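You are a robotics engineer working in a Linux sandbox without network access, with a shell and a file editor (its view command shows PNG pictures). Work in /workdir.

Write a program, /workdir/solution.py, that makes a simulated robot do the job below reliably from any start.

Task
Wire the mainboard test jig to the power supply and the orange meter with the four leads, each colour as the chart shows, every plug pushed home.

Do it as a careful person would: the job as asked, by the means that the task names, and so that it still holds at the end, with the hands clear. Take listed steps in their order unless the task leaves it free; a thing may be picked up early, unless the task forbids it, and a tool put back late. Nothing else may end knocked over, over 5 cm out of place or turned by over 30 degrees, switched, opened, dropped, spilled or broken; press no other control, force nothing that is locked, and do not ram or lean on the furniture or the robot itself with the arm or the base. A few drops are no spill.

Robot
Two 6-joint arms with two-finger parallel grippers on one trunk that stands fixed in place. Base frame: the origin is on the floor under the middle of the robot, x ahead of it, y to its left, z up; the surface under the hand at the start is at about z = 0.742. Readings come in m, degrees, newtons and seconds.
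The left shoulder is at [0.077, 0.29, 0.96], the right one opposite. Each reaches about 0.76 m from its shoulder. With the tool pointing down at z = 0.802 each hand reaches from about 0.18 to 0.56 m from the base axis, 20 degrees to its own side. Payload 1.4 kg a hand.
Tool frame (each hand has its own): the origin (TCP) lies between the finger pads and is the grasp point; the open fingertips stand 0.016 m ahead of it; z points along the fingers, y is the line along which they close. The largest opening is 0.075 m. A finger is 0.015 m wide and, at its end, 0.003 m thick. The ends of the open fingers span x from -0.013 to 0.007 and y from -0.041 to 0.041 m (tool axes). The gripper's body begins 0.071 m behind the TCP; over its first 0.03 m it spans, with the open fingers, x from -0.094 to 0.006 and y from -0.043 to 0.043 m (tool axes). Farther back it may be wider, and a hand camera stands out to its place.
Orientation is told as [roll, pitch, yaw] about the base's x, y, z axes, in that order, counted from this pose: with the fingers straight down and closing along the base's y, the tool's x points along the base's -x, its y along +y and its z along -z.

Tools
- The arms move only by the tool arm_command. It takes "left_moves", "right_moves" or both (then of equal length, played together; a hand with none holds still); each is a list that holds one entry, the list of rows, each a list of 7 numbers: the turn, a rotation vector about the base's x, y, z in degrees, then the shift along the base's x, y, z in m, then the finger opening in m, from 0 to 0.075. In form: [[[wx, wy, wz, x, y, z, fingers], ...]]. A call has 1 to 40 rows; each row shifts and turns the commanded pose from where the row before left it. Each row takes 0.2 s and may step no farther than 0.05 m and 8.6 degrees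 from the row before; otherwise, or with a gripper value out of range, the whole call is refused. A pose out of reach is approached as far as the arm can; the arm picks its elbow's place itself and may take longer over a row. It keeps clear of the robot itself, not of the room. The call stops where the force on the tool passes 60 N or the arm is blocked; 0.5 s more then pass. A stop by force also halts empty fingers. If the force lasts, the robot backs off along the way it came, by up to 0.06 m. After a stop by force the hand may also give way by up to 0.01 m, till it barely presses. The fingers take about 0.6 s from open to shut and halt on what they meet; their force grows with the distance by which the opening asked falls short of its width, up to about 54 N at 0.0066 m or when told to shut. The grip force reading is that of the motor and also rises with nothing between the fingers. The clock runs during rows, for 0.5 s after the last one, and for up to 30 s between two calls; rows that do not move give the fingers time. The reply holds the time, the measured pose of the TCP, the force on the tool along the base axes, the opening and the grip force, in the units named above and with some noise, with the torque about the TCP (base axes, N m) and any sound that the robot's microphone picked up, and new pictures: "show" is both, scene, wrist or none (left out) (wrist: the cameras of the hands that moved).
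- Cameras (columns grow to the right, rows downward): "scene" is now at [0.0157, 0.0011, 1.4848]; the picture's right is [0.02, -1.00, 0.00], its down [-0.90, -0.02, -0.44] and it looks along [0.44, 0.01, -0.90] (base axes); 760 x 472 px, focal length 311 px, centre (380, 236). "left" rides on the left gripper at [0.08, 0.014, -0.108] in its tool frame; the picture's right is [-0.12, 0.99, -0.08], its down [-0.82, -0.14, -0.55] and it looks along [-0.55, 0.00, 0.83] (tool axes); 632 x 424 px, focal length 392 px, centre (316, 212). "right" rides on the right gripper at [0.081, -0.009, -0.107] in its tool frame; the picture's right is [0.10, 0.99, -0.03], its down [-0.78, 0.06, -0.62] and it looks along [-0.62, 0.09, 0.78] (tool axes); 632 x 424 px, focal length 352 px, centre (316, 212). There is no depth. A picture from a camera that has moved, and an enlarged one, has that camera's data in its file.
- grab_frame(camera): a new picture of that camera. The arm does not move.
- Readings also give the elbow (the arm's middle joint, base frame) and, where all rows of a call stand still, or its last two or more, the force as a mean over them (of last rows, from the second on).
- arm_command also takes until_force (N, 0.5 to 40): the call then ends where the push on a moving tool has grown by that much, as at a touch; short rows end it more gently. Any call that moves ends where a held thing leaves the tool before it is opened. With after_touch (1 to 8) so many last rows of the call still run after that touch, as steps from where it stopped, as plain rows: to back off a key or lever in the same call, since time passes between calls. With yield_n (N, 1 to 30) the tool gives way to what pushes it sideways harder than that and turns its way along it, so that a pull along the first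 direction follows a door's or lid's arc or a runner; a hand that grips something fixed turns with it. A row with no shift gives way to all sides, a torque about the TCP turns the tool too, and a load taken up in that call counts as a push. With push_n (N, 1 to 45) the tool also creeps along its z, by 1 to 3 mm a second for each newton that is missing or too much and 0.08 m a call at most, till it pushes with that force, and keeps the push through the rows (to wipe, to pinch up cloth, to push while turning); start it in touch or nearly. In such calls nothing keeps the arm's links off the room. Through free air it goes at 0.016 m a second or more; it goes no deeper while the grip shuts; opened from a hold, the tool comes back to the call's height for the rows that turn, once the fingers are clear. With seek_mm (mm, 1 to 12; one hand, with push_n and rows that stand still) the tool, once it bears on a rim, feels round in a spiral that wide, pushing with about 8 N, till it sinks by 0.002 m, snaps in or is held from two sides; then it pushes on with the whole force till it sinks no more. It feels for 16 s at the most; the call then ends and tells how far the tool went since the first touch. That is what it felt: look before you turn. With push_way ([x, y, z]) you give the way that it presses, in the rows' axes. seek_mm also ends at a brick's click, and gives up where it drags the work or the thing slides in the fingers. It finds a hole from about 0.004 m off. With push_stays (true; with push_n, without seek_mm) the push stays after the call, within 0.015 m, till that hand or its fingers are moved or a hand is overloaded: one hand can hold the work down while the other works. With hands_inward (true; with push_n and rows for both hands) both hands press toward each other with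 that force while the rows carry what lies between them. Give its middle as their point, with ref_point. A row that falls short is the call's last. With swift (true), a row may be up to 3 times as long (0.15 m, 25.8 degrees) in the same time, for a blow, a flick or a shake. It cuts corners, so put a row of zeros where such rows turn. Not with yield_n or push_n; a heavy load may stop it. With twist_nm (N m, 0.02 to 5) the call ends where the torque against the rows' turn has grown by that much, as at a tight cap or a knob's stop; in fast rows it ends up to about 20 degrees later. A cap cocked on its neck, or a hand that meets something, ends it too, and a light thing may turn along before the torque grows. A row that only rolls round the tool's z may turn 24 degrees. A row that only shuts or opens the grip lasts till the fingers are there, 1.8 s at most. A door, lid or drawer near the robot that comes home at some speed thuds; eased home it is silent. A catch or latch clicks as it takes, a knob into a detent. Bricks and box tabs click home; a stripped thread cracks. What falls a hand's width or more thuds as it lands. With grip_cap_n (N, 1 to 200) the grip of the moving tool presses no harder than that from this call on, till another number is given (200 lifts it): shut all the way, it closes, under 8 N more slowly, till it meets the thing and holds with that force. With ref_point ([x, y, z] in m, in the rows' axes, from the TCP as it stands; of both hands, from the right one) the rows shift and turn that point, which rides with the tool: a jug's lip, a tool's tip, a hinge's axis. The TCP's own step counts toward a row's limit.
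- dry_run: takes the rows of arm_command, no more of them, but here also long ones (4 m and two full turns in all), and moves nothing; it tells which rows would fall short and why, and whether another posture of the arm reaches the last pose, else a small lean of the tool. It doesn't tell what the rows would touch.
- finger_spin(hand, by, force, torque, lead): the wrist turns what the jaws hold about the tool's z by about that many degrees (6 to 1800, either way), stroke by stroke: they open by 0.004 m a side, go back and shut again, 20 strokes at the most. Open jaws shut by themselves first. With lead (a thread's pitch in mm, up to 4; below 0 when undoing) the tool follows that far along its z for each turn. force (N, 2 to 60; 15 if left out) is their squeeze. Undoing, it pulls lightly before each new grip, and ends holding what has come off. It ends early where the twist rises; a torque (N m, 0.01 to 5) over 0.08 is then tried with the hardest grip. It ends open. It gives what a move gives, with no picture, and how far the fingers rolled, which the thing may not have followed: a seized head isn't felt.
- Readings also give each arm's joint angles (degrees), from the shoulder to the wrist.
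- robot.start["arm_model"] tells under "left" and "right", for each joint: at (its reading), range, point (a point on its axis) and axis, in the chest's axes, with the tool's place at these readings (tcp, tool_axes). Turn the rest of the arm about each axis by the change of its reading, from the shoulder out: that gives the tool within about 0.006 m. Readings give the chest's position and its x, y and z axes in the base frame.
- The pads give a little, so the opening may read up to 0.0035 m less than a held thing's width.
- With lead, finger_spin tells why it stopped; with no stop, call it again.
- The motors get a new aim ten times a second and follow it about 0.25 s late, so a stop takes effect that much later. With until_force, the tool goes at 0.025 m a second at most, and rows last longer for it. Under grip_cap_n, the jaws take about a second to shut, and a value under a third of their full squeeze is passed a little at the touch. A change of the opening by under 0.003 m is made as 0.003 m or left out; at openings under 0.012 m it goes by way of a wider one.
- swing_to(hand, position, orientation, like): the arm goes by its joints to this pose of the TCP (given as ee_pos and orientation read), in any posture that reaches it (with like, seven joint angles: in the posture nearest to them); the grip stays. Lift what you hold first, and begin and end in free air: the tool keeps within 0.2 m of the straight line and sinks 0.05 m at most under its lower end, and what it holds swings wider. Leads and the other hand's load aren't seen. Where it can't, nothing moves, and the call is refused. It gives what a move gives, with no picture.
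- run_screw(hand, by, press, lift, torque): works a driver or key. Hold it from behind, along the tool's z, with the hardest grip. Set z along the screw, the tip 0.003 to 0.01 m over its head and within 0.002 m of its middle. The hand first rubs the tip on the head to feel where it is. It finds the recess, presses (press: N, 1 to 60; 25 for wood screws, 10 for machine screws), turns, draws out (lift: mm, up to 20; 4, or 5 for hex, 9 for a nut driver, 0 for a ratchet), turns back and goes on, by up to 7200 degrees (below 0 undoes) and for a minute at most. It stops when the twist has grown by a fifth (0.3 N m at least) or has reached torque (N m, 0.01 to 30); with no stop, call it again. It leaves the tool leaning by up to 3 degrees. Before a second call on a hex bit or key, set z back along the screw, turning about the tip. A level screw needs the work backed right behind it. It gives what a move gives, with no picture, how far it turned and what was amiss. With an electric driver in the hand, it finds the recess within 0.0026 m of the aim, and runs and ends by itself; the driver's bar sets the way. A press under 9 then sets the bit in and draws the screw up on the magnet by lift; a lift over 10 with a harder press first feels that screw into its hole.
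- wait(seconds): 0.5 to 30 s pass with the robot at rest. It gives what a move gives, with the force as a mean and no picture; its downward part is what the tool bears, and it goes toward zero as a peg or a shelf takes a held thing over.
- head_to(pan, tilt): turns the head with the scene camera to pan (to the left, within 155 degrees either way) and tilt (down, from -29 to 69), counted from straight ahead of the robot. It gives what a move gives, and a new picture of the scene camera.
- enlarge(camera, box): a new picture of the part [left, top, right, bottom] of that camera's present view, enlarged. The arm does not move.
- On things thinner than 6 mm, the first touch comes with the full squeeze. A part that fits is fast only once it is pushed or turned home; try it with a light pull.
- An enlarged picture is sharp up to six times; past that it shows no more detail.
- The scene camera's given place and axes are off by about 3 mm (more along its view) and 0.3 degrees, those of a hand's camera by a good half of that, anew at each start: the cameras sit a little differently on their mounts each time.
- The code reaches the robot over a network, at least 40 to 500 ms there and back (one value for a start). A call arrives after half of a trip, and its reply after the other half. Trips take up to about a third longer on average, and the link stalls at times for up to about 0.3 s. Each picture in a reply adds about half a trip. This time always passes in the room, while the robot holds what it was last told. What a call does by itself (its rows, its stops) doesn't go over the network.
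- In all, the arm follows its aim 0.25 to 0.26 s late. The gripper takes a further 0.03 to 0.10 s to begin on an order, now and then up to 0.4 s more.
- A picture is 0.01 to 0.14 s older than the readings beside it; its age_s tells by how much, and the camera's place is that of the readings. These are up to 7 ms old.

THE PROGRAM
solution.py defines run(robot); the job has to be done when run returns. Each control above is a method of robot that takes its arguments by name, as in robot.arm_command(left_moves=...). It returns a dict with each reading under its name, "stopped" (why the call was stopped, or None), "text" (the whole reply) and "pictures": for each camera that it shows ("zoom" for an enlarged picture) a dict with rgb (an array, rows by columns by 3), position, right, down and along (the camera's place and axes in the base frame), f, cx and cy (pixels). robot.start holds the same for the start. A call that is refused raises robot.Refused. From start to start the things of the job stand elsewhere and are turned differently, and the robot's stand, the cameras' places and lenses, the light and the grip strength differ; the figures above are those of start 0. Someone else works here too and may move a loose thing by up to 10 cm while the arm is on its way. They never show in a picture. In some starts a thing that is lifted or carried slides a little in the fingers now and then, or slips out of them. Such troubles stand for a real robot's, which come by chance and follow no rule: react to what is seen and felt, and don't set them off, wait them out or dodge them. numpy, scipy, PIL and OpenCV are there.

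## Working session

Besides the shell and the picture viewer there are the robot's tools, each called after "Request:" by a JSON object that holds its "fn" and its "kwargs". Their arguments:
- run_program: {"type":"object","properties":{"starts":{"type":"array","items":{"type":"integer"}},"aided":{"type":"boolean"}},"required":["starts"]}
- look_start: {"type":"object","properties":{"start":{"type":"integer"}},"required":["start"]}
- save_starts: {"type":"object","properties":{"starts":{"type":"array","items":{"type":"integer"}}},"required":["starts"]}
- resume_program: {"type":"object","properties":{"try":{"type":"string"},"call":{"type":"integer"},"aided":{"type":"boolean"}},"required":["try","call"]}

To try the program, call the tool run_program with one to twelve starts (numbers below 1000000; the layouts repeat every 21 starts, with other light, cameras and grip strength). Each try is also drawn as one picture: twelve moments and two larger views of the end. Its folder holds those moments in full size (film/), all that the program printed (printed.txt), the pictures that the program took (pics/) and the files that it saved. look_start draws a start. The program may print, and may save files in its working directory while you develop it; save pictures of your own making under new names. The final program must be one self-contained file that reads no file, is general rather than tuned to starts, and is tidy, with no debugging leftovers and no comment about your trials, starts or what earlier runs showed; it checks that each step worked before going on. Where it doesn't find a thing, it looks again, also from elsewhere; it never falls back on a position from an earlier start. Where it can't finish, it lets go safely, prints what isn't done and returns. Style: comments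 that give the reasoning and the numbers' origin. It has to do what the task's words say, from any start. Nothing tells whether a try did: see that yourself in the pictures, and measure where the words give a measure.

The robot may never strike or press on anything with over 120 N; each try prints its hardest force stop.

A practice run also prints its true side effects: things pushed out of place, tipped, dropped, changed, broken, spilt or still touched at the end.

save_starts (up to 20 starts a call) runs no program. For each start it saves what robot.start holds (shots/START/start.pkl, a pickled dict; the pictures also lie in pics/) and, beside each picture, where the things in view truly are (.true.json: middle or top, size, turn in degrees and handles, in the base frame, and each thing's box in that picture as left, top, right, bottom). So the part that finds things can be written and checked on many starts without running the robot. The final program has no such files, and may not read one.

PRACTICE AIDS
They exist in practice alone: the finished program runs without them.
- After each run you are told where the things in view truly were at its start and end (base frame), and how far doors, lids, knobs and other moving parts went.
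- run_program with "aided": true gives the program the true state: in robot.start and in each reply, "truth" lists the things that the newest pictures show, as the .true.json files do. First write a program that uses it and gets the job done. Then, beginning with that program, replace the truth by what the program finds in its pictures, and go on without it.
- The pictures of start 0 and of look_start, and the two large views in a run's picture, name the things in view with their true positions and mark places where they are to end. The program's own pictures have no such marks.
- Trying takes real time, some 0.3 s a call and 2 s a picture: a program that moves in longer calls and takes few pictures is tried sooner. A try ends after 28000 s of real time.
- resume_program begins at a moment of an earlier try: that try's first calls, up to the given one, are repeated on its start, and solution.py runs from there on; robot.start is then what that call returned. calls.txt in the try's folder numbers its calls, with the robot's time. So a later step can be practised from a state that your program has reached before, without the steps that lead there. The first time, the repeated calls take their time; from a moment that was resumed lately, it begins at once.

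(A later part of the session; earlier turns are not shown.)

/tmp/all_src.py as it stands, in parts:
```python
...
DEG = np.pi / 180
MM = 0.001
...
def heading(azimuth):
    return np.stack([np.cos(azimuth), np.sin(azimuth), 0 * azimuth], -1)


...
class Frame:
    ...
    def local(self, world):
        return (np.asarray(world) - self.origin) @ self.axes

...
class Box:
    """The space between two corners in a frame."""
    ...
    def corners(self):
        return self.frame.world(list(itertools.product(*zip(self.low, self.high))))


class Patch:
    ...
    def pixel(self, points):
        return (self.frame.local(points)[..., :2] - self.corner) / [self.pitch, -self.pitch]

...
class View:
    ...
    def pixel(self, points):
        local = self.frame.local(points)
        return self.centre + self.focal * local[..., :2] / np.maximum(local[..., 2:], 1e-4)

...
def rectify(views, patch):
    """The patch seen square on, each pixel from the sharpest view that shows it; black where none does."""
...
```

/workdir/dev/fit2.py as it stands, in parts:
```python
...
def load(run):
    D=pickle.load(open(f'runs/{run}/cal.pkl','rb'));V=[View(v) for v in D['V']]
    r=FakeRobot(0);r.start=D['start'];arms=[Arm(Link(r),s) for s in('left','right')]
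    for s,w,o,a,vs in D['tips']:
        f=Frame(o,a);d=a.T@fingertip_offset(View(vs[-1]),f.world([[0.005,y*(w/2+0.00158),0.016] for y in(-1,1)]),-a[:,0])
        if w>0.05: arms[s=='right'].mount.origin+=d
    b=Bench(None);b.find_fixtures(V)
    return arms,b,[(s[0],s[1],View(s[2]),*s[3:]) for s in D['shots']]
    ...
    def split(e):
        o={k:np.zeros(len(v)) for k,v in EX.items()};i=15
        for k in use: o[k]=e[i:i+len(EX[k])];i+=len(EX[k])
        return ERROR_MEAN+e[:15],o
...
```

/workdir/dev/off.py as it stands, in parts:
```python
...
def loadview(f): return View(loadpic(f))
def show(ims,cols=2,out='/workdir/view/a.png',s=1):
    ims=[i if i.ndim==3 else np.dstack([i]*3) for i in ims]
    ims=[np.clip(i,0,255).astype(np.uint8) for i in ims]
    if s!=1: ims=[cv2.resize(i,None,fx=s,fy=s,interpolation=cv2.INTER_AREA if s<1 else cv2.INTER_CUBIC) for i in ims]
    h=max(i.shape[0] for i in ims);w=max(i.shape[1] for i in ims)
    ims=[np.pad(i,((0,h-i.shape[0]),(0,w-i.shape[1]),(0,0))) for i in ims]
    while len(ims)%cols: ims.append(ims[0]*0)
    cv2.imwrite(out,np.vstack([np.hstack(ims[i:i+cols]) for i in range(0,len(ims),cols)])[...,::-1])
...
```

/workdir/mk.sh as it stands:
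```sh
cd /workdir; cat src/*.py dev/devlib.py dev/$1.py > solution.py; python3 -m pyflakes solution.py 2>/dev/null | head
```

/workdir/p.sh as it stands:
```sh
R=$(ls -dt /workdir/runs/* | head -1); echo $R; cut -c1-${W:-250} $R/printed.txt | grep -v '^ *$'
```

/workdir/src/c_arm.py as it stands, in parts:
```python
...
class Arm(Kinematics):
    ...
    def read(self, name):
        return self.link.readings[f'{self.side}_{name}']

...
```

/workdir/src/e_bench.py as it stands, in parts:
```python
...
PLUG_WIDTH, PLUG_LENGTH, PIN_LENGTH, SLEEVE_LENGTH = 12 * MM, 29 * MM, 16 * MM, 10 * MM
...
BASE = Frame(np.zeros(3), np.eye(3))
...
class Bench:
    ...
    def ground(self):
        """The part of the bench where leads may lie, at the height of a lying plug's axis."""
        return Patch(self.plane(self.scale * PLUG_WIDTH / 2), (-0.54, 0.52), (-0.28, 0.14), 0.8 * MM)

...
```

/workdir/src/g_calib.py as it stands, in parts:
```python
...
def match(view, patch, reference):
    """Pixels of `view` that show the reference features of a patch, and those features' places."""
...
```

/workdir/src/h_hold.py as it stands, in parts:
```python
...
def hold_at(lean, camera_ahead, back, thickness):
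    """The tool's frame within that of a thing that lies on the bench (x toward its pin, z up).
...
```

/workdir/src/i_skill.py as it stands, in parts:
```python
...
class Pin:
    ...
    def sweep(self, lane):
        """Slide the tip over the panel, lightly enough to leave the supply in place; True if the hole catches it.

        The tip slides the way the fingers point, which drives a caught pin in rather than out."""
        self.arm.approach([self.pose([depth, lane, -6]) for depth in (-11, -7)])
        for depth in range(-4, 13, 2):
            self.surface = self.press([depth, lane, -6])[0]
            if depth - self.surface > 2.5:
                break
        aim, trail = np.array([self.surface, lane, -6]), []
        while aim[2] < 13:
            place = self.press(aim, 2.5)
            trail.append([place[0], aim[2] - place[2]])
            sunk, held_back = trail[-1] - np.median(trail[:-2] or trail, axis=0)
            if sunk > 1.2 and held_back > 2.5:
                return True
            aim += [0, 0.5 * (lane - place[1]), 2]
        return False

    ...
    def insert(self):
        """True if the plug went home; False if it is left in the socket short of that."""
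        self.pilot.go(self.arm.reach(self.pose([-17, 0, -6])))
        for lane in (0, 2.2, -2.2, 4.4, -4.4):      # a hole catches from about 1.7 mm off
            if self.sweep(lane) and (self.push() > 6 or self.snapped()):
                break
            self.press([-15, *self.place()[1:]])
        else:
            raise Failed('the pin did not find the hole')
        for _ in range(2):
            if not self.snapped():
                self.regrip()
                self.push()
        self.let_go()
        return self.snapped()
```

```bash
cd /workdir; bash p.sh | grep -v '    press'
```

```text
/workdir/runs/029_start3
mount [-3.1227 -1.4903  4.2425]
mount [0.6835 0.5525 1.9138]
cal 1.0776108518783707 0.00026024807548120726 [ 0.0022  0.0003 -0.0007  0.0057  0.0016] [ 0.3  0.5 -0.   0.6  0.5 -0.1  1.   0.   0.1  1.2 -1.4 -2.1  1.2 -1.4  0.   1.2  0.1 -1.2  1.1  0.4  0.   0.6  1.2  0.2  0.9  0.1  0.   0.  -0.6 -1.5  0.  -0.9 -
KEPT s0 at call 99 t 0 cpu 20
supply - black [-0.4144 -0.1213] 80 crowd 0 [('left', 0.6, array([-0.64,  0.  ,  0.77]))]
  touch [-3.6  0.7  1.9] [-3.5, -3.9, 8.8]
  grip 0.0102 [0.2 0.5 1.7] [-0.2, -1.4, 4.8]
  aside [-0.4356 -0.2292  0.0887] [ 0.015  -0.1654  0.0058] 0.110866424752708
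  ring plain 0.89 [0.6 0.6 1.1] [0.8 0.3 1. ]
  [131] heard snap stopped None
KEPT s1 at call 142 t 0 cpu 24
meter V yellow [ 0.2491 -0.1542] 257 crowd 0 [('right', 0.0, array([0.87, 0.  , 0.48]))]
  touch [1.7 0.6 2.3] [-1.0, 2.0, 7.3]
  grip 0.0102 [-0.7  0.7  2.2] [-2.5, 1.5, 6.3]
  aside [ 0.5327 -0.0625  0.0698] [ 0.0746 -0.0788  0.0058] 0.09959919927742394
  ring red 0.78 [0.  0.9 0. ] [ 0.1  0.9 -0. ]
  [170] heard snap stopped None
KEPT s2 at call 181 t 0 cpu 27
supply + red [-0.2101 -0.1891] 87 crowd 0 []
  stage left 0.62 0 [-0.2101 -0.1891 -0.2413 -0.118 ] 87 58
  touch [-0.8  0.7  1.5] [-1.7, -1.8, 16.7]
  grip 0.0105 [-1.1  0.6  1.5] [0.3, -2.1, 16.5]
  touch [-1.7  0.7 -0.5] [-0.2, -0.5, 6.5]
KEPT s3 at call 203 t 0 cpu 31
supply + red [-0.2424 -0.1213] 57 crowd 0 [('left', 0.3, array([-0.64,  0.  ,  0.77]))]
  touch [-1.7  0.6 -0.1] [-3.2, -0.6, 7.8]
  grip 0.0105 [-1.   0.2  0.3] [-2.5, -0.2, 5.0]
  aside [-0.5211 -0.1161  0.2016] [-0.1037 -0.1027  0.0058] 0.09449803999475309
  ring red 0.88 [0.6 0.7 0. ] [0.4 0.8 0.1]
  [236] heard snap stopped None
KEPT s4 at call 247 t 0 cpu 35
meter COM blue [ 0.2595 -0.0934] 258 crowd 0 [('right', 1.4, array([0.92, 0.  , 0.39]))]
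  touch [-0.3 -0.2  1.5] [-1.6, 0.3, 6.7]
  grip 0.0105 [-1.3 -0.4  1.4] [0.6, 2.5, 5.9]
  aside [ 0.4918 -0.1821  0.0605] [ 0.0339 -0.1405  0.0058] 0.0462619815579234
  ring plain 0.68 [-1.5  1.3  0. ] [-0.3  0.9 -0.8]
  [276] heard snap stopped None
KEPT s5 at call 287 t 0 cpu 39
jig 19 V red [ 0.0268 -0.1606] 258 crowd 348 [('left', 0.5, array([-0.64,  0.  ,  0.77]))]
  stage left 4.18 0.17570636466895687 [ 0.024  -0.1757  0.027  -0.2072] -105 -125
  touch [-0.5 -0.   1.7] [-1.3, -0.6, 10.5]
  grip 0.0009 [-0.2  0.   1.6] [0.7, -2.3, 11.0]
  touch [-1.8  0.4 -1. ] [-0.6, 0.8, 3.4]
KEPT s6 at call 309 t 0 cpu 42
jig 19 V red [ 0.0378 -0.1647] 246 crowd 152 [('left', 0.0, array([0.87, 0.  , 0.48]))]
  stage left 2.74 0.07173341589681057 [ 0.0412 -0.1463  0.0264 -0.2005] -95 -126
  touch [-1.4 -0.4  1.1] [-2.0, 1.7, 6.6]
  grip 0.0015 [-2.   0.3  1.4] [1.2, -3.1, 7.3]
  touch [-0.4 -0.2 -1.1] [0.3, -0.1, 1.5]
KEPT s7 at call 331 t 0 cpu 46
jig 19 V red [ 0.0259 -0.1962] 236 crowd 0 [('left', 0.0, array([0.87, 0.  , 0.48]))]
  touch [-1.2  0.7  2.4] [1.6, 4.9, 9.8]
  grip 0.0105 [-0.8  0.2  2.3] [1.0, 4.4, 8.8]
  ring red 0.89 [ 1.7 -0.5  0. ] [0.6 0.2 0.7]
  [363] heard snap stopped None
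KEPT s8 at call 374 t 0 cpu 49
jig TEST yellow [ 0.044  -0.0886] 101 crowd 0 [('right', 0.4, array([-0.64,  0.  ,  0.77]))]
  touch [-2.6 -0.7 -0.5] [-1.3, -1.9, 4.8]
  grip 0.0105 [-0.1  0.5 -0.5] [1.1, -0.1, 4.2]
  ring yellow 0.74 [0.  0.6 0. ] [ 0.   0.6 -0.1]
  [407] heard snap stopped None
KEPT s9 at call 418 t 0 cpu 53
jig REF blue [-0.0205 -0.1748] 140 crowd 0 [('right', 0.0, array([0.87, 0.  , 0.48]))]
  touch [-0.5  0.4  2.8] [-1.3, -3.4, 8.6]
  grip 0.0102 [-0.5 -0.   2.9] [-2.6, -2.8, 8.3]
  ring blue 0.71 [ 1.1 -1.4  0. ] [ 1.2 -1.3 -0. ]
  [447] heard snap stopped None
KEPT s10 at call 458 t 0 cpu 56
jig GND black [-0.0735 -0.1734] 260 crowd 0 [('left', 0.0, array([0.87, 0.  , 0.48]))]
  touch [-1.5  0.9  2.8] [-2.3, 7.8, 12.4]
  grip 0.0105 [0.6 0.  2.8] [2.7, 6.4, 11.7]
  ring plain 0.91 [-0.4 -0.8  0. ] [-0.6 -0.6  0.2]
  [484] heard snap stopped None
KEPT s11 at call 495 t 0 cpu 59
OPEN []
```

View /workdir/runs/029_start3/film.png

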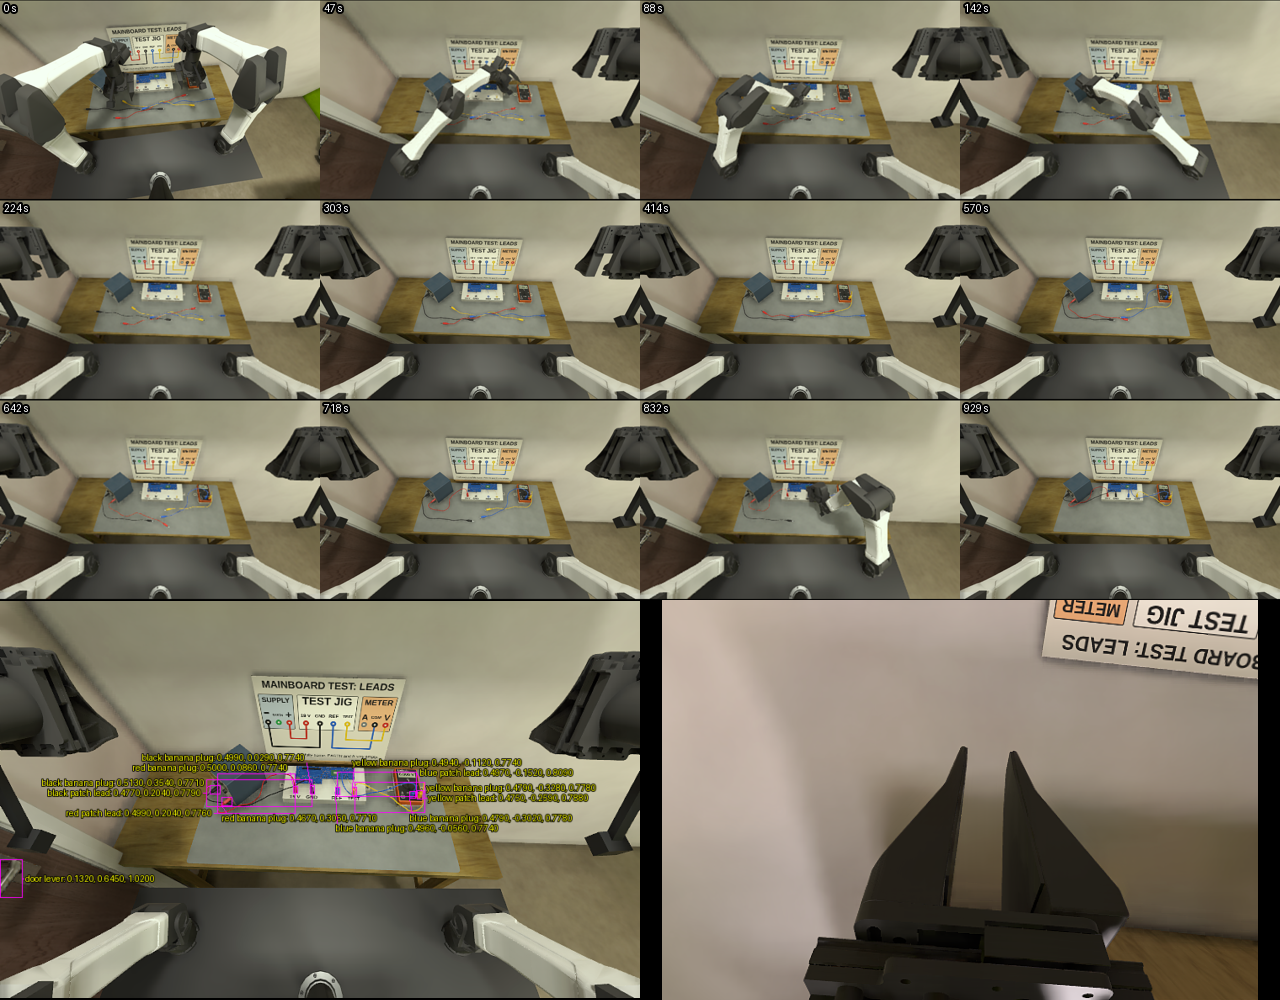

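```bash
cd /workdir && cat > ins.py <<'E'
import sys,re,glob,os
import numpy as np
# compact view of a run's output: insertion traces are folded into one line each
for R in sys.argv[1:]:
    print('==',R); cur=[]
    def flush():
        global cur
        if not cur: return
        out='';prev=None
        for a,f,d,p,F in cur:
            kind='t' if f==0 else 's' if f==2.5 else 'u' if f==1.5 else 'p'
            if kind!=prev: out+=' |'+kind+(('(%.0f)'%p[1]) if kind=='s' else ('(%.1f,%.1f)'%(a[1],a[2])) if kind=='p' else ('F%d/%d'%(-last[4][0],last[1])) if kind=='u' else '')
            out+=' %.1f'%p[0] if kind=='s' else ' %.0f'%p[0]; prev=kind; last=(a,f,d,p,F)
        print('    ',out[:int(os.environ.get('W',260))]); cur=[]
    for l in open(R+'/printed.txt'):
        if l.startswith('    press'):
            v=[float(x) for x in re.findall(r'-?\d+\.?\d*',l)]
            cur.append((v[:3],v[3],v[4],v[5:8],v[8:11])); continue
        if 'heard snap stopped None' in l: continue
        if re.match(r'\s*$|mount|cal|  touch|  aside',l): continue
        flush()
        if l.startswith('  grip'): print('   g%.1f'%(float(l.split()[1])*1e3),end='')
        elif l.startswith('  ring'): print(' r'+l.split()[2]+l[l.rindex('['):-1].replace('  ',' '),end='')
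        elif l.startswith('KEPT'): print(' <'+l.split()[1]+'@'+l.split()[4]+'> ',end='')
        else: print(l.rstrip().replace('array','')[:200])
    flush()
E
python3 ins.py runs/029_start3; wc runs/029_start3/printed.txt
```

```text
== runs/029_start3
 <s0@99> supply - black [-0.4144 -0.1213] 80 crowd 0 [('left', 0.6, ([-0.64,  0.  ,  0.77]))]
   g10.2 r0.89[0.8 0.3 1. ]      |t -4 -2 0 2 4 4 5 |s(-1) 4.4 4.7 5.5 6.8 8.0 |p(0.9,-1.3) 11 14 16 18 20 22 |uF18/15 20
 <s1@142> meter V yellow [ 0.2491 -0.1542] 257 crowd 0 [('right', 0.0, ([0.87, 0.  , 0.48]))]
   g10.2 r0.78[ 0.1 0.9 -0. ]      |t -4 -2 -2 -1 |s(-2) -1.3 -0.4 1.3 2.4 |p(-0.5,-3.8) 3 5 8 12 15 19 |uF15/15 14
 <s2@181> supply + red [-0.2101 -0.1891] 87 crowd 0 []
  stage left 0.62 0 [-0.2101 -0.1891 -0.2413 -0.118 ] 87 58
   g10.5 <s3@203> supply + red [-0.2424 -0.1213] 57 crowd 0 [('left', 0.3, ([-0.64,  0.  ,  0.77]))]
   g10.5 r0.88[0.4 0.8 0.1]      |t -4 -2 0 3 4 4 4 |s(-1) 4.3 4.0 4.3 5.5 7.0 |p(-0.2,-0.4) 9 11 14 16 18 20 |uF13/15 18
 <s4@247> meter COM blue [ 0.2595 -0.0934] 258 crowd 0 [('right', 1.4, ([0.92, 0.  , 0.39]))]
   g10.5 r0.68[-0.3 0.9 -0.8]      |t -4 -2 -1 -1 |s(-1) -0.7 0.4 1.3 2.1 3.0 |p(-1.9,-2.6) 4 5 10 13 14 19 |uF17/15 14
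 <s5@287> jig 19 V red [ 0.0268 -0.1606] 258 crowd 348 [('left', 0.5, ([-0.64,  0.  ,  0.77]))]
  stage left 4.18 0.17570636466895687 [ 0.024  -0.1757  0.027  -0.2072] -105 -125
   g0.9 <s6@309> jig 19 V red [ 0.0378 -0.1647] 246 crowd 152 [('left', 0.0, ([0.87, 0.  , 0.48]))]
  stage left 2.74 0.07173341589681057 [ 0.0412 -0.1463  0.0264 -0.2005] -95 -126
   g1.5 <s7@331> jig 19 V red [ 0.0259 -0.1962] 236 crowd 0 [('left', 0.0, ([0.87, 0.  , 0.48]))]
   g10.5 r0.89[0.6 0.2 0.7]      |t -4 -2 1 1 3 5 6 8 9 |s(1) 8.7 9.0 9.8 10.8 |p(-0.7,-4.7) 11 12 14 17 19 22 |uF24/15 16
 <s8@374> jig TEST yellow [ 0.044  -0.0886] 101 crowd 0 [('right', 0.4, ([-0.64,  0.  ,  0.77]))]
   g10.5 r0.74[ 0.  0.6 -0.1]      |t -6 -3 -1 1 2 2 |s(1) 1.8 1.8 2.0 1.7 3.4 4.4 4.8 5.1 |p(-1.8,2.8) 8 13 15 16 19 22 |uF19/15 17
 <s9@418> jig REF blue [-0.0205 -0.1748] 140 crowd 0 [('right', 0.0, ([0.87, 0.  , 0.48]))]
   g10.2 r0.71[ 1.2 -1.3 -0. ]      |t -4 -2 -0 1 2 4 6 7 |s(0) 7.5 7.8 9.6 |p(0.2,-5.2) 11 13 15 19 22 |uF26/13 17
 <s10@458> jig GND black [-0.0735 -0.1734] 260 crowd 0 [('left', 0.0, ([0.87, 0.  , 0.48]))]
   g10.5 r0.91[-0.6 -0.6 0.2]      |t -6 -4 -1 -0 1 |s(0) 1.2 2.0 3.5 |p(0.1,-4.5) 6 9 13 17 21 |uF23/13 15
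 <s11@495> OPEN []
  217  2601 15713 runs/029_start3/printed.txt
```

```bash
cd /workdir && cat >> dev/off.py <<'E'
import types
def load_job(path):
    m=types.ModuleType('solmod'); m.__dict__.update(globals()); sys.modules['solmod']=m
    return pickle.load(open(path,'rb'))
def sights(R):
    fs=sorted(glob.glob(R+'/pics/*.png'))
    return [(a,b) for a,b in zip(fs,fs[1:]) if ('left' in a or 'right' in a) and 'zoom' in b][4:]
E
cat > /tmp/t.py <<'E'
exec(open('/workdir/dev/off.py').read())
R='runs/029_start3'; job=load_job(R+'/s2.pkl'); S=sights(R); b=job.bench; ims=[]
for (f,z),(lean,A) in zip(S,[(50,0),(29,1),(50,0),(23,1),(29,1),(50,0),(29,1),(29,1)]):
    v=loadview(f); arm=job.pilots['right' in f].arm; v.frame=arm.mount
    h=hold_at(lean*DEG,A,0.001 if A else 0.004,b.scale*PLUG_WIDTH)
    c=v.pixel(h.local([0,0,0])).astype(int); o=c-[45,60]
    im=cv2.resize(v.rgb[o[1]:o[1]+110,o[0]:o[0]+90],None,fx=4,fy=4,interpolation=cv2.INTER_CUBIC); im=np.uint8(255*(im/255)**0.7)
    pts=np.vstack([Box(BASE,[-14.5,-6,-6],[14.5,6,6]).corners(),[[30.5,0,0],[14.5,0,0]]])*MM*b.scale
    for p in v.pixel(h.local(pts)): cv2.circle(im,tuple(((p-o+.5)*4).astype(int)),3,(0,255,0),-1)
    ims.append(im)
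show(ims,4)
E
python3 /tmp/t.py
```

```text
(no output)
```

View /workdir/view/a.png

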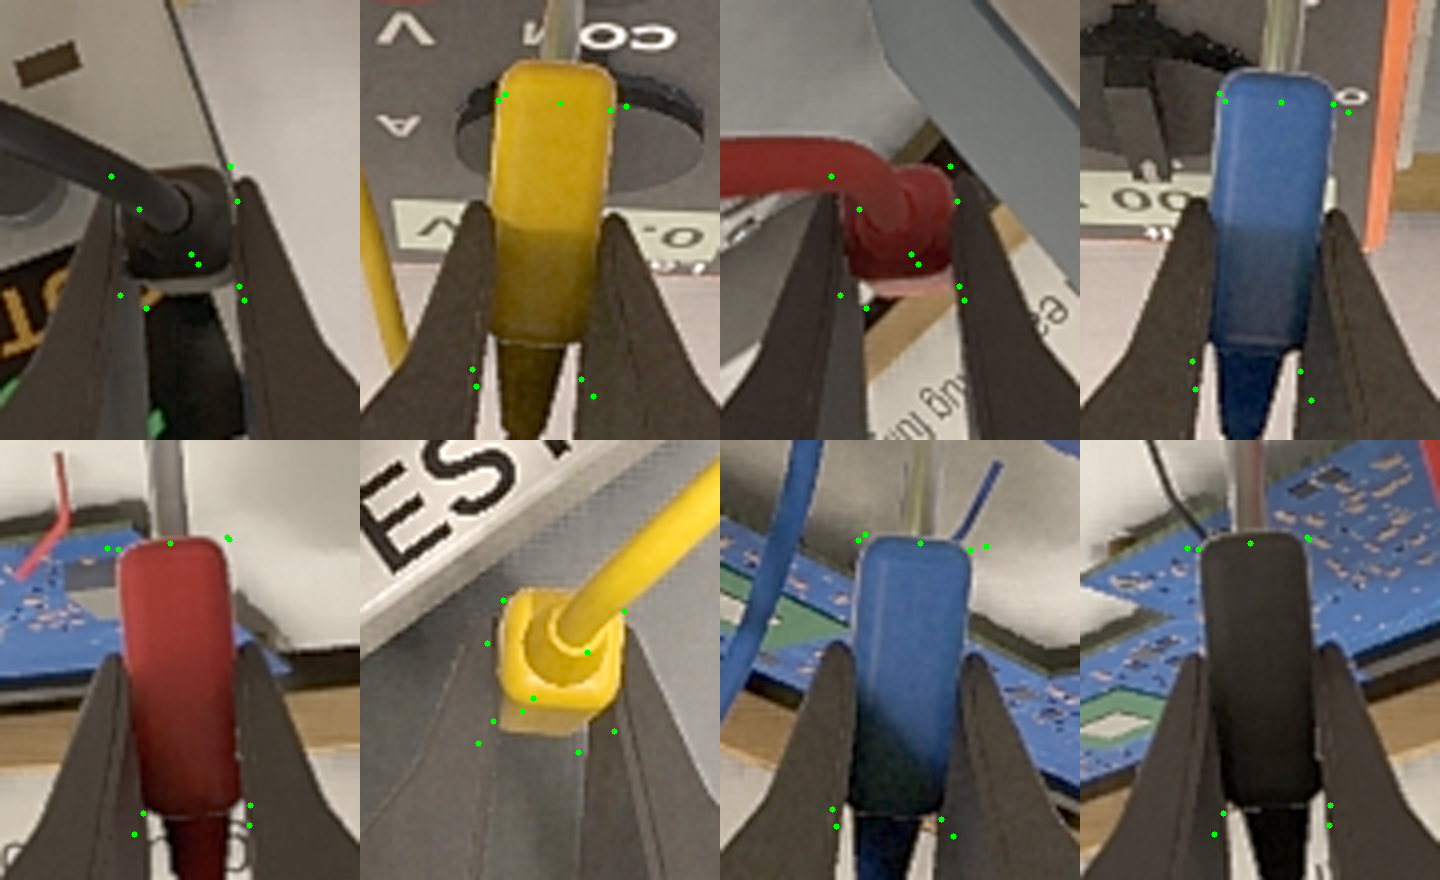

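```bash
cd /workdir && sed -i 's/lane, -6\]/lane, -10]/g; s/\[-17, 0, -6\]/[-17, 0, -10]/' src/i_skill.py && bash mk.sh d6
```

```text
(no output)
```

Request:
{"fn": "run_program", "kwargs": {"starts": [0,1,4,6,8]}}

```text
start 0: the program ran to its end; ended at 1535 s after 1020 calls; force stops 1, the hardest at 75 N; side effects: none; picture: runs/030_start0/film.png
truly, at the start (base frame, m): red patch lead middle [0.354, 0.104, 0.746]; red banana plug middle [0.37, 0.329, 0.748], turned -29.0 degrees; red banana plug middle [0.407, -0.123, 0.748], turned 12.0 degrees; yellow patch lead middle [0.354, -0.127, 0.746]; yellow banana plug middle [0.399, 0.093, 0.748], turned -15.0 degrees; yellow banana plug middle [0.399, -0.341, 0.748], turned -5.0 degrees; black patch lead middle [0.28, 0.0, 0.746]; black banana plug middle [0.246, 0.223, 0.748], turned 17.0 degrees; black banana plug middle [0.23, -0.222, 0.748], turned -9.0 degrees; blue patch lead middle [0.266, -0.128, 0.745]; blue banana plug middle [0.234, 0.092, 0.748], turned 33.0 degrees; blue banana plug middle [0.318, -0.337, 0.748], turned 33.0 degrees; small power supply middle [0.447, 0.247, 0.806], turned -87.0 degrees; orange meter middle [0.504, -0.289, 0.76], turned -86.0 degrees
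truly, at the end (base frame, m): red patch lead middle [0.318, 0.331, 0.765]; red banana plug middle [0.385, 0.265, 0.775], turned -101.0 degrees; red banana plug middle [0.245, 0.361, 0.749], turned 48.0 degrees; yellow patch lead middle [0.461, -0.262, 0.805]; yellow banana plug middle [0.448, -0.104, 0.779], turned -66.0 degrees; yellow banana plug middle [0.505, -0.342, 0.794], turned 13.0 degrees; black patch lead middle [0.268, 0.244, 0.749]; black banana plug middle [0.398, 0.334, 0.775], turned -101.0 degrees; black banana plug middle [0.302, 0.042, 0.748], turned 7.0 degrees; blue patch lead middle [0.344, -0.048, 0.749]; blue banana plug middle [0.324, 0.178, 0.748], turned -161.0 degrees; blue banana plug middle [0.384, -0.215, 0.75], turned -90.0 degrees

start 1: the program ran to its end; ended at 928 s after 553 calls; force stops 0; side effects: none; picture: runs/030_start1/film.png
truly, at the start (base frame, m): red patch lead middle [0.391, 0.233, 0.745]; red banana plug middle [0.345, 0.445, 0.748], turned 42.0 degrees; red banana plug middle [0.425, 0.009, 0.748], turned 23.0 degrees; yellow patch lead middle [0.36, 0.014, 0.745]; yellow banana plug middle [0.281, 0.216, 0.748], turned 37.0 degrees; yellow banana plug middle [0.344, -0.213, 0.748], turned -27.0 degrees; black patch lead middle [0.262, 0.137, 0.747]; black banana plug middle [0.285, 0.352, 0.749], turned 16.0 degrees; black banana plug middle [0.326, -0.071, 0.748], turned 33.0 degrees; blue patch lead middle [0.356, 0.081, 0.746]; blue banana plug middle [0.281, 0.301, 0.748], turned 18.0 degrees; blue banana plug middle [0.475, -0.118, 0.748], turned 31.0 degrees; small power supply middle [0.508, 0.439, 0.804], turned -102.0 degrees; orange meter middle [0.566, -0.149, 0.76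], turned -82.0 degrees
truly, at the end (base frame, m): red patch lead middle [0.374, 0.278, 0.774]; red banana plug middle [0.449, 0.36, 0.775], turned -73.0 degrees; red banana plug middle [0.468, 0.23, 0.778], turned -128.0 degrees; yellow patch lead middle [0.478, -0.07, 0.796]; yellow banana plug middle [0.496, 0.035, 0.778], turned 58.0 degrees; yellow banana plug middle [0.519, -0.182, 0.781], turned -73.0 degrees; black patch lead middle [0.4, 0.282, 0.785]; black banana plug middle [0.429, 0.424, 0.775], turned -73.0 degrees; black banana plug middle [0.476, 0.174, 0.779], turned -34.0 degrees; blue patch lead middle [0.467, -0.059, 0.801]; blue banana plug middle [0.488, 0.09, 0.778], turned -28.0 degrees; blue banana plug middle [0.515, -0.156, 0.781], turned -158.0 degrees

start 4: the program crashed; ended at 827 s after 478 calls; force stops 1, the hardest at 60 N; side effects: none; picture: runs/030_start4/film.png
truly, at the start (base frame, m): red patch lead middle [0.397, -0.114, 0.75]; red banana plug middle [0.441, 0.111, 0.752], turned 0.0 degrees; red banana plug middle [0.341, -0.32, 0.752], turned 34.0 degrees; yellow patch lead middle [0.369, -0.176, 0.749]; yellow banana plug middle [0.417, 0.039, 0.752], turned -15.0 degrees; yellow banana plug middle [0.349, -0.394, 0.752], turned 29.0 degrees; black patch lead middle [0.36, 0.049, 0.749]; black banana plug middle [0.398, 0.277, 0.752], turned -2.0 degrees; black banana plug middle [0.275, -0.168, 0.752], turned -17.0 degrees; blue patch lead middle [0.318, -0.205, 0.749]; blue banana plug middle [0.383, 0.022, 0.752], turned -16.0 degrees; blue banana plug middle [0.289, -0.435, 0.752], turned 6.0 degrees; small power supply middle [0.564, 0.124, 0.808], turned -73.0 degrees; orange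 meter middle [0.474, -0.433, 0.764], turned -100.0 degrees
truly, at the end (base frame, m): red patch lead middle [0.511, -0.004, 0.811]; red banana plug middle [0.506, 0.071, 0.779], turned -73.0 degrees; red banana plug middle [0.496, -0.043, 0.782], turned -59.0 degrees; yellow patch lead middle [0.28, -0.248, 0.788]; yellow banana plug middle [0.301, -0.351, 0.787], turned 85.0 degrees; yellow banana plug middle [0.202, -0.307, 0.786], turned -40.0 degrees; black patch lead middle [0.352, -0.035, 0.752]; black banana plug middle [0.486, 0.136, 0.779], turned -73.0 degrees; black banana plug middle [0.224, -0.232, 0.752], turned -36.0 degrees; blue patch lead middle [0.253, -0.228, 0.791]; blue banana plug middle [0.341, -0.085, 0.755], turned -85.0 degrees; blue banana plug middle [0.216, -0.286, 0.785], turned -59.0 degrees; door lever middle [0.208, 0.562, 1.027], turned to -0.0 degrees (shut 0.0, open 40.0)
truly, parts that move: door lever turns from 0 (shut) to 40 (open) degrees: -0 at the start, -0 to -0 on the way, -0 at the end
                                                                                                                                                                                                                                                                                                                                                                                                                                                                                                                                                                                                                                                                                                                                                                                                                                                                                                                                                                                                                                                                                                                                                                                                                                                                                                                                                                                            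                                                                                                                                                                                                                                                                                                                                                                                                                                                                                                                                            
Traceback (most recent call last):
  File "solution.py", line 1385, in run
    job.step(); keep(rb,'s%d'%sum(job.tries.values()),job)
    ~~~~~~~~^^
  File "solution.py", line 1336, in step
    self.work_on(name)
    ~~~~~~~~~~~~^^^^^^
  File "solution.py", line 1300, in work_on
    (plug, *trailing), other = self.ends(name)
    ^^^^^^^^^^^^^^^^^
ValueError: not enough values to unpack (expected at least 1, got 0)

start 6: the program crashed; ended at 642 s after 352 calls; force stops 0; side effects: none; picture: runs/030_start6/film.png
truly, at the start (base frame, m): red patch lead middle [0.385, 0.296, 0.734]; red banana plug middle [0.329, 0.527, 0.737], turned 15.0 degrees; red banana plug middle [0.453, 0.068, 0.737], turned 15.0 degrees; yellow patch lead middle [0.431, 0.023, 0.734]; yellow banana plug middle [0.33, 0.191, 0.737], turned 39.0 degrees; yellow banana plug middle [0.478, -0.167, 0.737], turned -8.0 degrees; black patch lead middle [0.316, 0.155, 0.735]; black banana plug middle [0.326, 0.349, 0.737], turned 47.0 degrees; black banana plug middle [0.336, -0.054, 0.737], turned 33.0 degrees; blue patch lead middle [0.358, 0.008, 0.735]; blue banana plug middle [0.26, 0.209, 0.737], turned -7.0 degrees; blue banana plug middle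 [0.516, -0.167, 0.738], turned 36.0 degrees; small power supply middle [0.502, 0.457, 0.796], turned -105.0 degrees
truly, at the end (base frame, m): red patch lead middle [0.391, 0.293, 0.738]; red banana plug middle [0.42, 0.442, 0.765], turned -106.0 degrees; red banana plug middle [0.485, 0.082, 0.737], turned 14.0 degrees; yellow patch lead middle [0.543, -0.068, 0.788]; yellow banana plug middle [0.522, 0.075, 0.769], turned 126.0 degrees; yellow banana plug middle [0.559, -0.135, 0.772], turned -74.0 degrees; black patch lead middle [0.425, 0.329, 0.741]; black banana plug middle [0.439, 0.511, 0.765], turned -105.0 degrees; black banana plug middle [0.466, 0.096, 0.737], turned -14.0 degrees; blue patch lead middle [0.508, -0.05, 0.76]; blue banana plug middle [0.451, 0.143, 0.74], turned 2.0 degrees; blue banana plug middle [0.553, -0.109, 0.772], turned -81.0 degrees
                                                                                                                                                                                                                                                                                                                                                                                                                                                                                                                                                                                                                                                                                                                                                                                                                                                                                                                                                                                                                                                                                                                                                                                                                                                                                                                                                                                                                                                                                                                                                                    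                                                                                                                                                                                                                                                                                                                                                                    
Traceback (most recent call last):
  File "solution.py", line 1385, in run
    job.step(); keep(rb,'s%d'%sum(job.tries.values()),job)
    ~~~~~~~~^^
  File "solution.py", line 1336, in step
    self.work_on(name)
    ~~~~~~~~~~~~^^^^^^
  File "solution.py", line 1300, in work_on
    (plug, *trailing), other = self.ends(name)
    ^^^^^^^^^^^^^^^^^
ValueError: not enough values to unpack (expected at least 1, got 0)

start 8: the program crashed; ended at 375 s after 209 calls; force stops 1, the hardest at 65 N; side effects: rig red lead a is still touched; rig black lead a is still touched; picture: runs/030_start8/film.png
truly, at the start (base frame, m): red patch lead middle [0.308, 0.119, 0.753]; red banana plug middle [0.265, 0.306, 0.755], turned -46.0 degrees; red banana plug middle [0.402, -0.08, 0.755], turned 49.0 degrees; yellow patch lead middle [0.401, 0.033, 0.753]; yellow banana plug middle [0.266, 0.217, 0.755], turned 22.0 degrees; yellow banana plug middle [0.486, -0.171, 0.755], turned 7.0 degrees; black patch lead middle [0.318, 0.127, 0.753]; black banana plug middle [0.198, 0.296, 0.755], turned -6.0 degrees; black banana plug middle [0.517, 0.025, 0.755], turned 83.0 degrees; blue patch lead middle [0.355, -0.119, 0.751]; blue banana plug middle [0.237, 0.08, 0.755], turned 36.0 degrees; blue banana plug middle [0.515, -0.247, 0.755], turned 91.0 degrees; small power supply middle [0.314, 0.451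, 0.812], turned -43.0 degrees
truly, at the end (base frame, m): red patch lead middle [0.289, 0.15, 0.752]; red banana plug middle [0.257, 0.341, 0.755], turned -56.0 degrees; red banana plug middle [0.422, -0.043, 0.755], turned 34.0 degrees; yellow patch lead middle [0.551, -0.086, 0.775]; yellow banana plug middle [0.387, 0.022, 0.755], turned -134.0 degrees; yellow banana plug middle [0.591, -0.096, 0.788], turned -72.0 degrees; black patch lead middle [0.18, 0.294, 0.755]; black banana plug middle [0.27, 0.355, 0.766], turned -25.0 degrees; black banana plug middle [0.287, 0.176, 0.755], turned -50.0 degrees; blue patch lead middle [0.355, -0.119, 0.751]; blue banana plug middle [0.237, 0.08, 0.755], turned 36.0 degrees; blue banana plug middle [0.515, -0.247, 0.755], turned 91.0 degrees; small power supply middle [0.314, 0.448, 0.812], turned -42.0 degrees
                                                                                                                                                                                                                                                                                                                                                                                                                                                                                                                                                                                                                                                                                                                                                                                                                                                                                                                                                                                                                                                                                                                             
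Traceback (most recent call last):
  File "solution.py", line 1385, in run
    job.step(); keep(rb,'s%d'%sum(job.tries.values()),job)
    ~~~~~~~~^^
  File "solution.py", line 1339, in step
    self.clear_away()
    ~~~~~~~~~~~~~~~^^
  File "solution.py", line 1327, in clear_away
    lay_down(pilot, self.resting_place(pilot, pilot.hold, plug)[1])
    ~~~~~~~~^^^^^^^^^^^^^^^^^^^^^^^^^^^^^^^^^^^^^^^^^^^^^^^^^^^^^^^
  File "solution.py", line 1044, in lay_down
    descend(pilot, grasp.moved(3 * MM * UP))
    ~~~~~~~^^^^^^^^^^^^^^^^^^^^^^^^^^^^^^^^^
  File "solution.py", line 1021, in descend
    arm.press([grasp.moved(4 * MM * UP), grasp], -2 * UP)
    ~~~~~~~~~^^^^^^^^^^^^^^^^^^^^^^^^^^^^^^^^^^^^^^^^^^^^
  File "solution.py", line 392, in press
    self.play(q + self.bias + torques / self.STIFFNESS)
    ~~~~~~~~~^^^^^^^^^^^^^^^^^^^^^^^^^^^^^^^^^^^^^^^^^^
  File "solution.py", line 368, in play
    raise Failed(f"the {self.side} arm was stopped: {reply['stopped'] or 'out of reach'}")
solmod.Failed: the left arm was stopped: stopped in row 3 (left hand): the force on the tool passed its limit at 65 N (the readings are from after the stop); the commanded pose is now the measured one
```

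```bash
cd /workdir; for r in runs/030*; do echo $r $(grep -c KEPT $r/printed.txt) $(grep OPEN $r/printed.txt); grep -E '^[a-z]+ [^ ]+( V)?:|Error|Looking|heard' $r/printed.txt | grep -v 'heard snap stopped None' | cut -c1-200; done
```

```text
runs/030_start0 21 OPEN ['jig REF', 'jig GND', 'meter COM', 'jig 19 V']
meter COM: the pin did not find the hole.
meter COM: the fingers shut on 16.1 mm and not on the blue lead.
meter COM: the pin did not find the hole.
jig 19 V: the pin did not find the hole.
  [886] heard None stopped stopped in row 1 (left hand): the force on the tool passed its limit at 75 N (the readings are from after the stop); the commanded pose is now the measured one
jig 19 V: the left arm was stopped: stopped in row 1 (left hand): the force on the tool passed its limit at 75 N (the readings are from after the stop); the commanded pose is now the measured one.
runs/030_start1 14 OPEN []
Looking again: the chart's rings do not match the sockets.
runs/030_start4 15
  [379] heard None stopped stopped in row 1 (right hand): the force on the tool passed its limit at 60 N (the readings are from after the stop); the commanded pose is now the measured one
jig TEST: the right arm was stopped: stopped in row 1 (right hand): the force on the tool passed its limit at 60 N (the readings are from after the stop); the commanded pose is now the measured one.
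  [389] heard thud stopped None
jig TEST: the fingers shut on 0.0 mm and not on the yellow lead.
jig TEST: the fingers shut on 0.0 mm and not on the yellow lead.
ValueError: not enough values to unpack (expected at least 1, got 0)
runs/030_start6 9
Looking again: the chart's rings do not match the sockets.
ValueError: not enough values to unpack (expected at least 1, got 0)
runs/030_start8 4
supply -: the left arm was stopped: out of reach.
  [203] heard None stopped stopped in row 3 (left hand): the arm was blocked (forearm on something outside); the commanded pose is now the measured one
supply -: the left arm was stopped: stopped in row 3 (left hand): the arm was blocked (forearm on something outside); the commanded pose is now the measured one.
  [209] heard None stopped stopped in row 3 (left hand): the force on the tool passed its limit at 65 N (the readings are from after the stop); the commanded pose is now the measured one
```

```bash
cd /workdir && W=330 python3 ins.py runs/030_start0; cat > surv.py <<'E'
exec(open('/workdir/dev/off.py').read())
# usage: surv.py RUN steps(comma) [scale] [cols]
R=sys.argv[1]; steps=[int(x) for x in sys.argv[2].split(',')]; s=float(sys.argv[3]) if len(sys.argv)>3 else 0.5
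G=surveys(R); n=len(glob.glob(R+'/s*.pkl')); first=min(int(os.path.basename(f)[1:-4]) for f in glob.glob(R+'/s*.pkl')); G=G[-n:]
ims=[]
for k in steps:
    b=load_job(R+'/s%d.pkl'%k).bench; P=b.ground(); im=rectify([loadview(f) for f in G[k-first]],P)
    for p in b.plugs:
        cv2.circle(im,tuple(P.pixel(p.middle+0.04*heading(p.azimuth)).astype(int)),5,(0,255,0) if p.score else (255,0,255),-1)
    cv2.putText(im,'s%d'%k,(10,100),0,1.5,(255,0,255),3); ims.append(im[50:])
show(ims,int(sys.argv[4]) if len(sys.argv)>4 else 2,s=s)
E
cat >> dev/off.py <<'E'
def surveys(R):
    G=[];cur=None
    for f in sorted(glob.glob(R+'/pics/*.png'),key=lambda f:int(os.path.basename(f).split('_')[0])):
        if 'scene' in f: cur=[f]; G.append(cur)
        elif 'zoom' in f and cur is not None: cur.append(f)
        else: cur=None
    return [g for g in G if len(g)>2]
E
python3 surv.py runs/030_start0 1,3,5,7,9,12,16,20
```

```text
== runs/030_start0
 <s0@99> meter V yellow [ 0.3283 -0.0638] 266 crowd 0 []
  stage right 0.42 0 [ 0.3283 -0.0638  0.3686 -0.0743] 266 -77
   g10.9 <s1@121> meter V yellow [ 0.3685 -0.0764] 277 crowd 0 [('right', 0.4, ([-0.64,  0.  ,  0.77]))]
   g10.9 r0.81[-0.9 1.3 0.6]      |t -5 -2 -0 0 0 |s(-0) 0.1 0.2 0.2 0.1 0.2 0.1 2.9 3.4 4.0 4.1 |p(0.2,1.3) 9 12 13 15 19 |uF16/13 16
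 <s2@166> meter COM blue [ 0.3206 -0.1495] 305 crowd 0 [('right', 0.3, ([0.87, 0.  , 0.48]))]
   g10.9 r0.48[ -6.8 -22.4 -7. ]      |t -11 |s(0) -11.3 -10.9 -10.7 -10.9 -11.0 -10.7 -10.7 -10.6 -10.6 -10.5 -10.8 -10.6 |t -12 -4 -3 -2 -2 |s(4) -2.4 -1.6 -1.6 -1.8 -1.5 -2.0 -2.0 -1.7 -1.9 -1.9 -1.8 -1.6 |t -12 -4 -1 1 2 5 7 8 11 13 |s(-2) 20.7 20.3 19.9 20.7 20.6 20.6 19.8 19.7 20.5 20.8 21.4 21.5 |t -13 -4 -2 0 2 5 7 9 11 13 |s(5) 19.1 19.0 18.8 18.8 20.4 20.
meter COM: the pin did not find the hole.
 <s3@304> meter COM blue [ 0.3465 -0.0975] 132 crowd 36 [('right', 0.3, ([0.87, 0.  , 0.48]))]
   g16.1meter COM: the fingers shut on 16.1 mm and not on the blue lead.
 <s4@320> meter COM blue [ 0.3521 -0.094 ] 126 crowd 184 [('right', 0.3, ([0.87, 0.  , 0.48]))]
  stage right 3.39 0.0708454942258962 [ 0.3514 -0.0232  0.3544 -0.1453] -56 -56
   g1.5 <s5@342> meter COM blue [ 0.3298 -0.1285] 94 crowd 80 [('right', 0.3, ([0.87, 0.  , 0.48]))]
   g10.9 r0.56[-10.1 20.8 -8.1]      |t -4 -1 2 2 5 7 9 10 12 |s(-0) 16.8 17.7 18.5 18.3 19.1 18.9 18.6 18.3 19.2 18.9 19.9 18.9 |t -15 -5 -3 -2 1 3 4 5 |s(1) 11.0 10.1 9.2 8.7 9.8 9.2 8.6 9.3 8.5 9.1 8.7 9.2 |t -19 -3 -1 1 4 5 8 10 12 14 |s(-3) 19.5 20.8 20.6 21.0 21.4 20.8 21.2 20.5 20.4 20.7 21.3 22.0 |t -15 -4 -1 1 3 5 7 10 11 13 |s(4) 18.5 19.4 20.3 20.0 20.4
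meter COM: the pin did not find the hole.
 <s6@491> supply - black [-0.2295 -0.1811] 107 crowd 0 []
  stage left 0.61 0 [-0.2295 -0.1811 -0.293  -0.1343] 107 76
   g10.9 <s7@513> supply - black [-0.2939 -0.1351] 76 crowd 0 [('left', 1.7, ([-0.77,  0.  ,  0.64]))]
   g10.9 r0.87[-4.1 -5. -4.1]      |t -5 -3 -2 -0 3 4 6 9 9 |s(1) 9.9 9.6 9.5 9.6 10.2 11.2 13.0 13.8 |p(0.9,-1.4) 15 18 21 22 23 24 45 |uF1/17 48
 <s8@562> supply + red [-0.2124 -0.0763] 82 crowd 4 [('right', 0.3, ([-0.64,  0.  ,  0.77]))]
   g10.9 r0.9[-0.2 -0.5 -3. ]      |t -4 -2 -0 2 2 2 |s(2) 2.3 2.6 2.9 4.2 4.9 5.9 6.1 |p(1.3,-1.6) 14 24 37 |uF-1/9 40 |t 38 |p(9.7,-0.3) 44 |uF2/5 45 |t 45 |p(16.7,1.4) 52 |uF-1/5 53
 <s9@613> supply + red [-0.2093  0.0127] 17 crowd 4 [('right', 0.2, ([-0.64,  0.  ,  0.77]))]
   g10.2 r0.88[-0.9 0.4 -2.6]      |t -4 -2 1 2 4 6 8 10 12 |s(2) 16.7 16.9 18.2 18.9 18.3 18.5 19.3 19.8 20.0 |p(1.4,-3.6) 23 23 23 32 42 52 |uF-1/15 52 |t 51 |p(22.5,-2.9) 59 |uF-4/5 62 |t 60 |p(25.2,-5.2) 68 |uF-2/5 72
 <s10@672> supply + red [-0.2025  0.059 ] 4 crowd 0 []
  stage left 3.81 0.1104731002997117 [-0.2541  0.0345 -0.2398 -0.0716] 44 45
   g1.5 <s11@694> supply + red [-0.2042 -0.0515] 11 crowd 0 [('left', 0.2, ([-0.64,  0.  ,  0.77]))]
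   g10.9 r0.8[-1.2 -2.7 -4.6]      |t -4 -1 -1 -0 1 |s(0) 0.9 1.8 2.0 1.8 2.1 2.9 3.6 5.4 |p(0.0,-0.9) 8 10 12 14 14 16 17 19 |uF31/19 16
 <s12@740> jig 19 V red [-0.1905 -0.1078] 275 crowd 0 [('left', 0.0, ([0.87, 0.  , 0.48]))]
   g10.9 r0.88[-2.8 -3.5 -0. ]      |t -6 -4 -3 |s(-3) -1.6 -1.5 -1.8 -1.2 -0.4 -0.3 -0.4 -0.4 -0.2 -0.6 -0.3 -0.5 |t -16 -10 |s(0) -6.7 -7.1 -8.0 -7.1 -7.5 -7.7 -7.2 -7.3 -7.2 -7.0 -6.3 -5.8 |t -14 -6 -5 |s(-3) 0.3 0.3 0.5 0.3 0.3 0.5 0.6 0.6 0.7 0.5 0.7 0.6 |t -11 -5 -3 -2 1 1 |s(4) 0.9 0.8 1.1 1.2 1.5 1.2 1.6 1.4 1.4 1.4 1.4 1.5 |t -13 -4 -2 -0 -0 1 |s(-5) 1.1
jig 19 V: the pin did not find the hole.
 <s13@858> jig 19 V red [-0.2423 -0.1264] 155 crowd 68 []
  stage left 3.1 0 [-0.2423 -0.1264 -0.3558 -0.1546] 155 117
   g10.9 <s14@880> jig 19 V red [-0.3656 -0.1486] 135 crowd 104 []
  stage left 4.35 0 [-0.3656 -0.1486 -0.3658 -0.2018] 135 126
  [886] heard None stopped stopped in row 1 (left hand): the force on the tool passed its limit at 75 N (the readings are from after the stop); the commanded pose is now the measured one
jig 19 V: the left arm was stopped: stopped in row 1 (left hand): the force on the tool passed its limit at 75 N (the readings are from after the stop); the commanded pose is now the measured one.
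 <s15@894> jig 19 V red [-0.3688 -0.1512] 139 crowd 80 []
  stage left 3.74 0.06497552296181262 [-0.3688 -0.1512 -0.2976 -0.1779] -163 -123
   g1.5 <s16@916> jig TEST yellow [ 0.1577 -0.1212] 94 crowd 144 [('right', 0.0, ([0.87, 0.  , 0.48]))]
  stage right 3.55 0.1510274375316891 [ 0.178  -0.1833  0.1371 -0.1978] 124 127
   g1.5 <s17@938> jig TEST yellow [ 0.1167 -0.1072] 81 crowd 112 [('right', 0.0, ([0.87, 0.  , 0.48]))]
  stage right 3.93 0.03598755727669936 [ 0.1163 -0.1103  0.0764 -0.1531] 87 89
   g0.9 <s18@960> jig TEST yellow [ 0.0797 -0.1525] 107 crowd 0 [('right', 0.0, ([0.87, 0.  , 0.48]))]
   g10.9 r0.61[-0.6 1.2 0.6]      |t -5 -4 -1 -1 |s(-1) -0.6 -0.5 0.4 1.6 3.4 |p(-0.1,-6.1) 5 9 12 16 19 |uF14/13 16
 <s19@998> jig REF blue [-0.1034 -0.1419] 127 crowd 132 [('right', 0.0, ([0.87, 0.  , 0.48]))]
  stage left 2.32 0.06256908858068091 [-0.1088 -0.1208 -0.1792 -0.0855] 98 86
   g1.5 <s20@1020> OPEN ['jig REF', 'jig GND', 'meter COM', 'jig 19 V']
```

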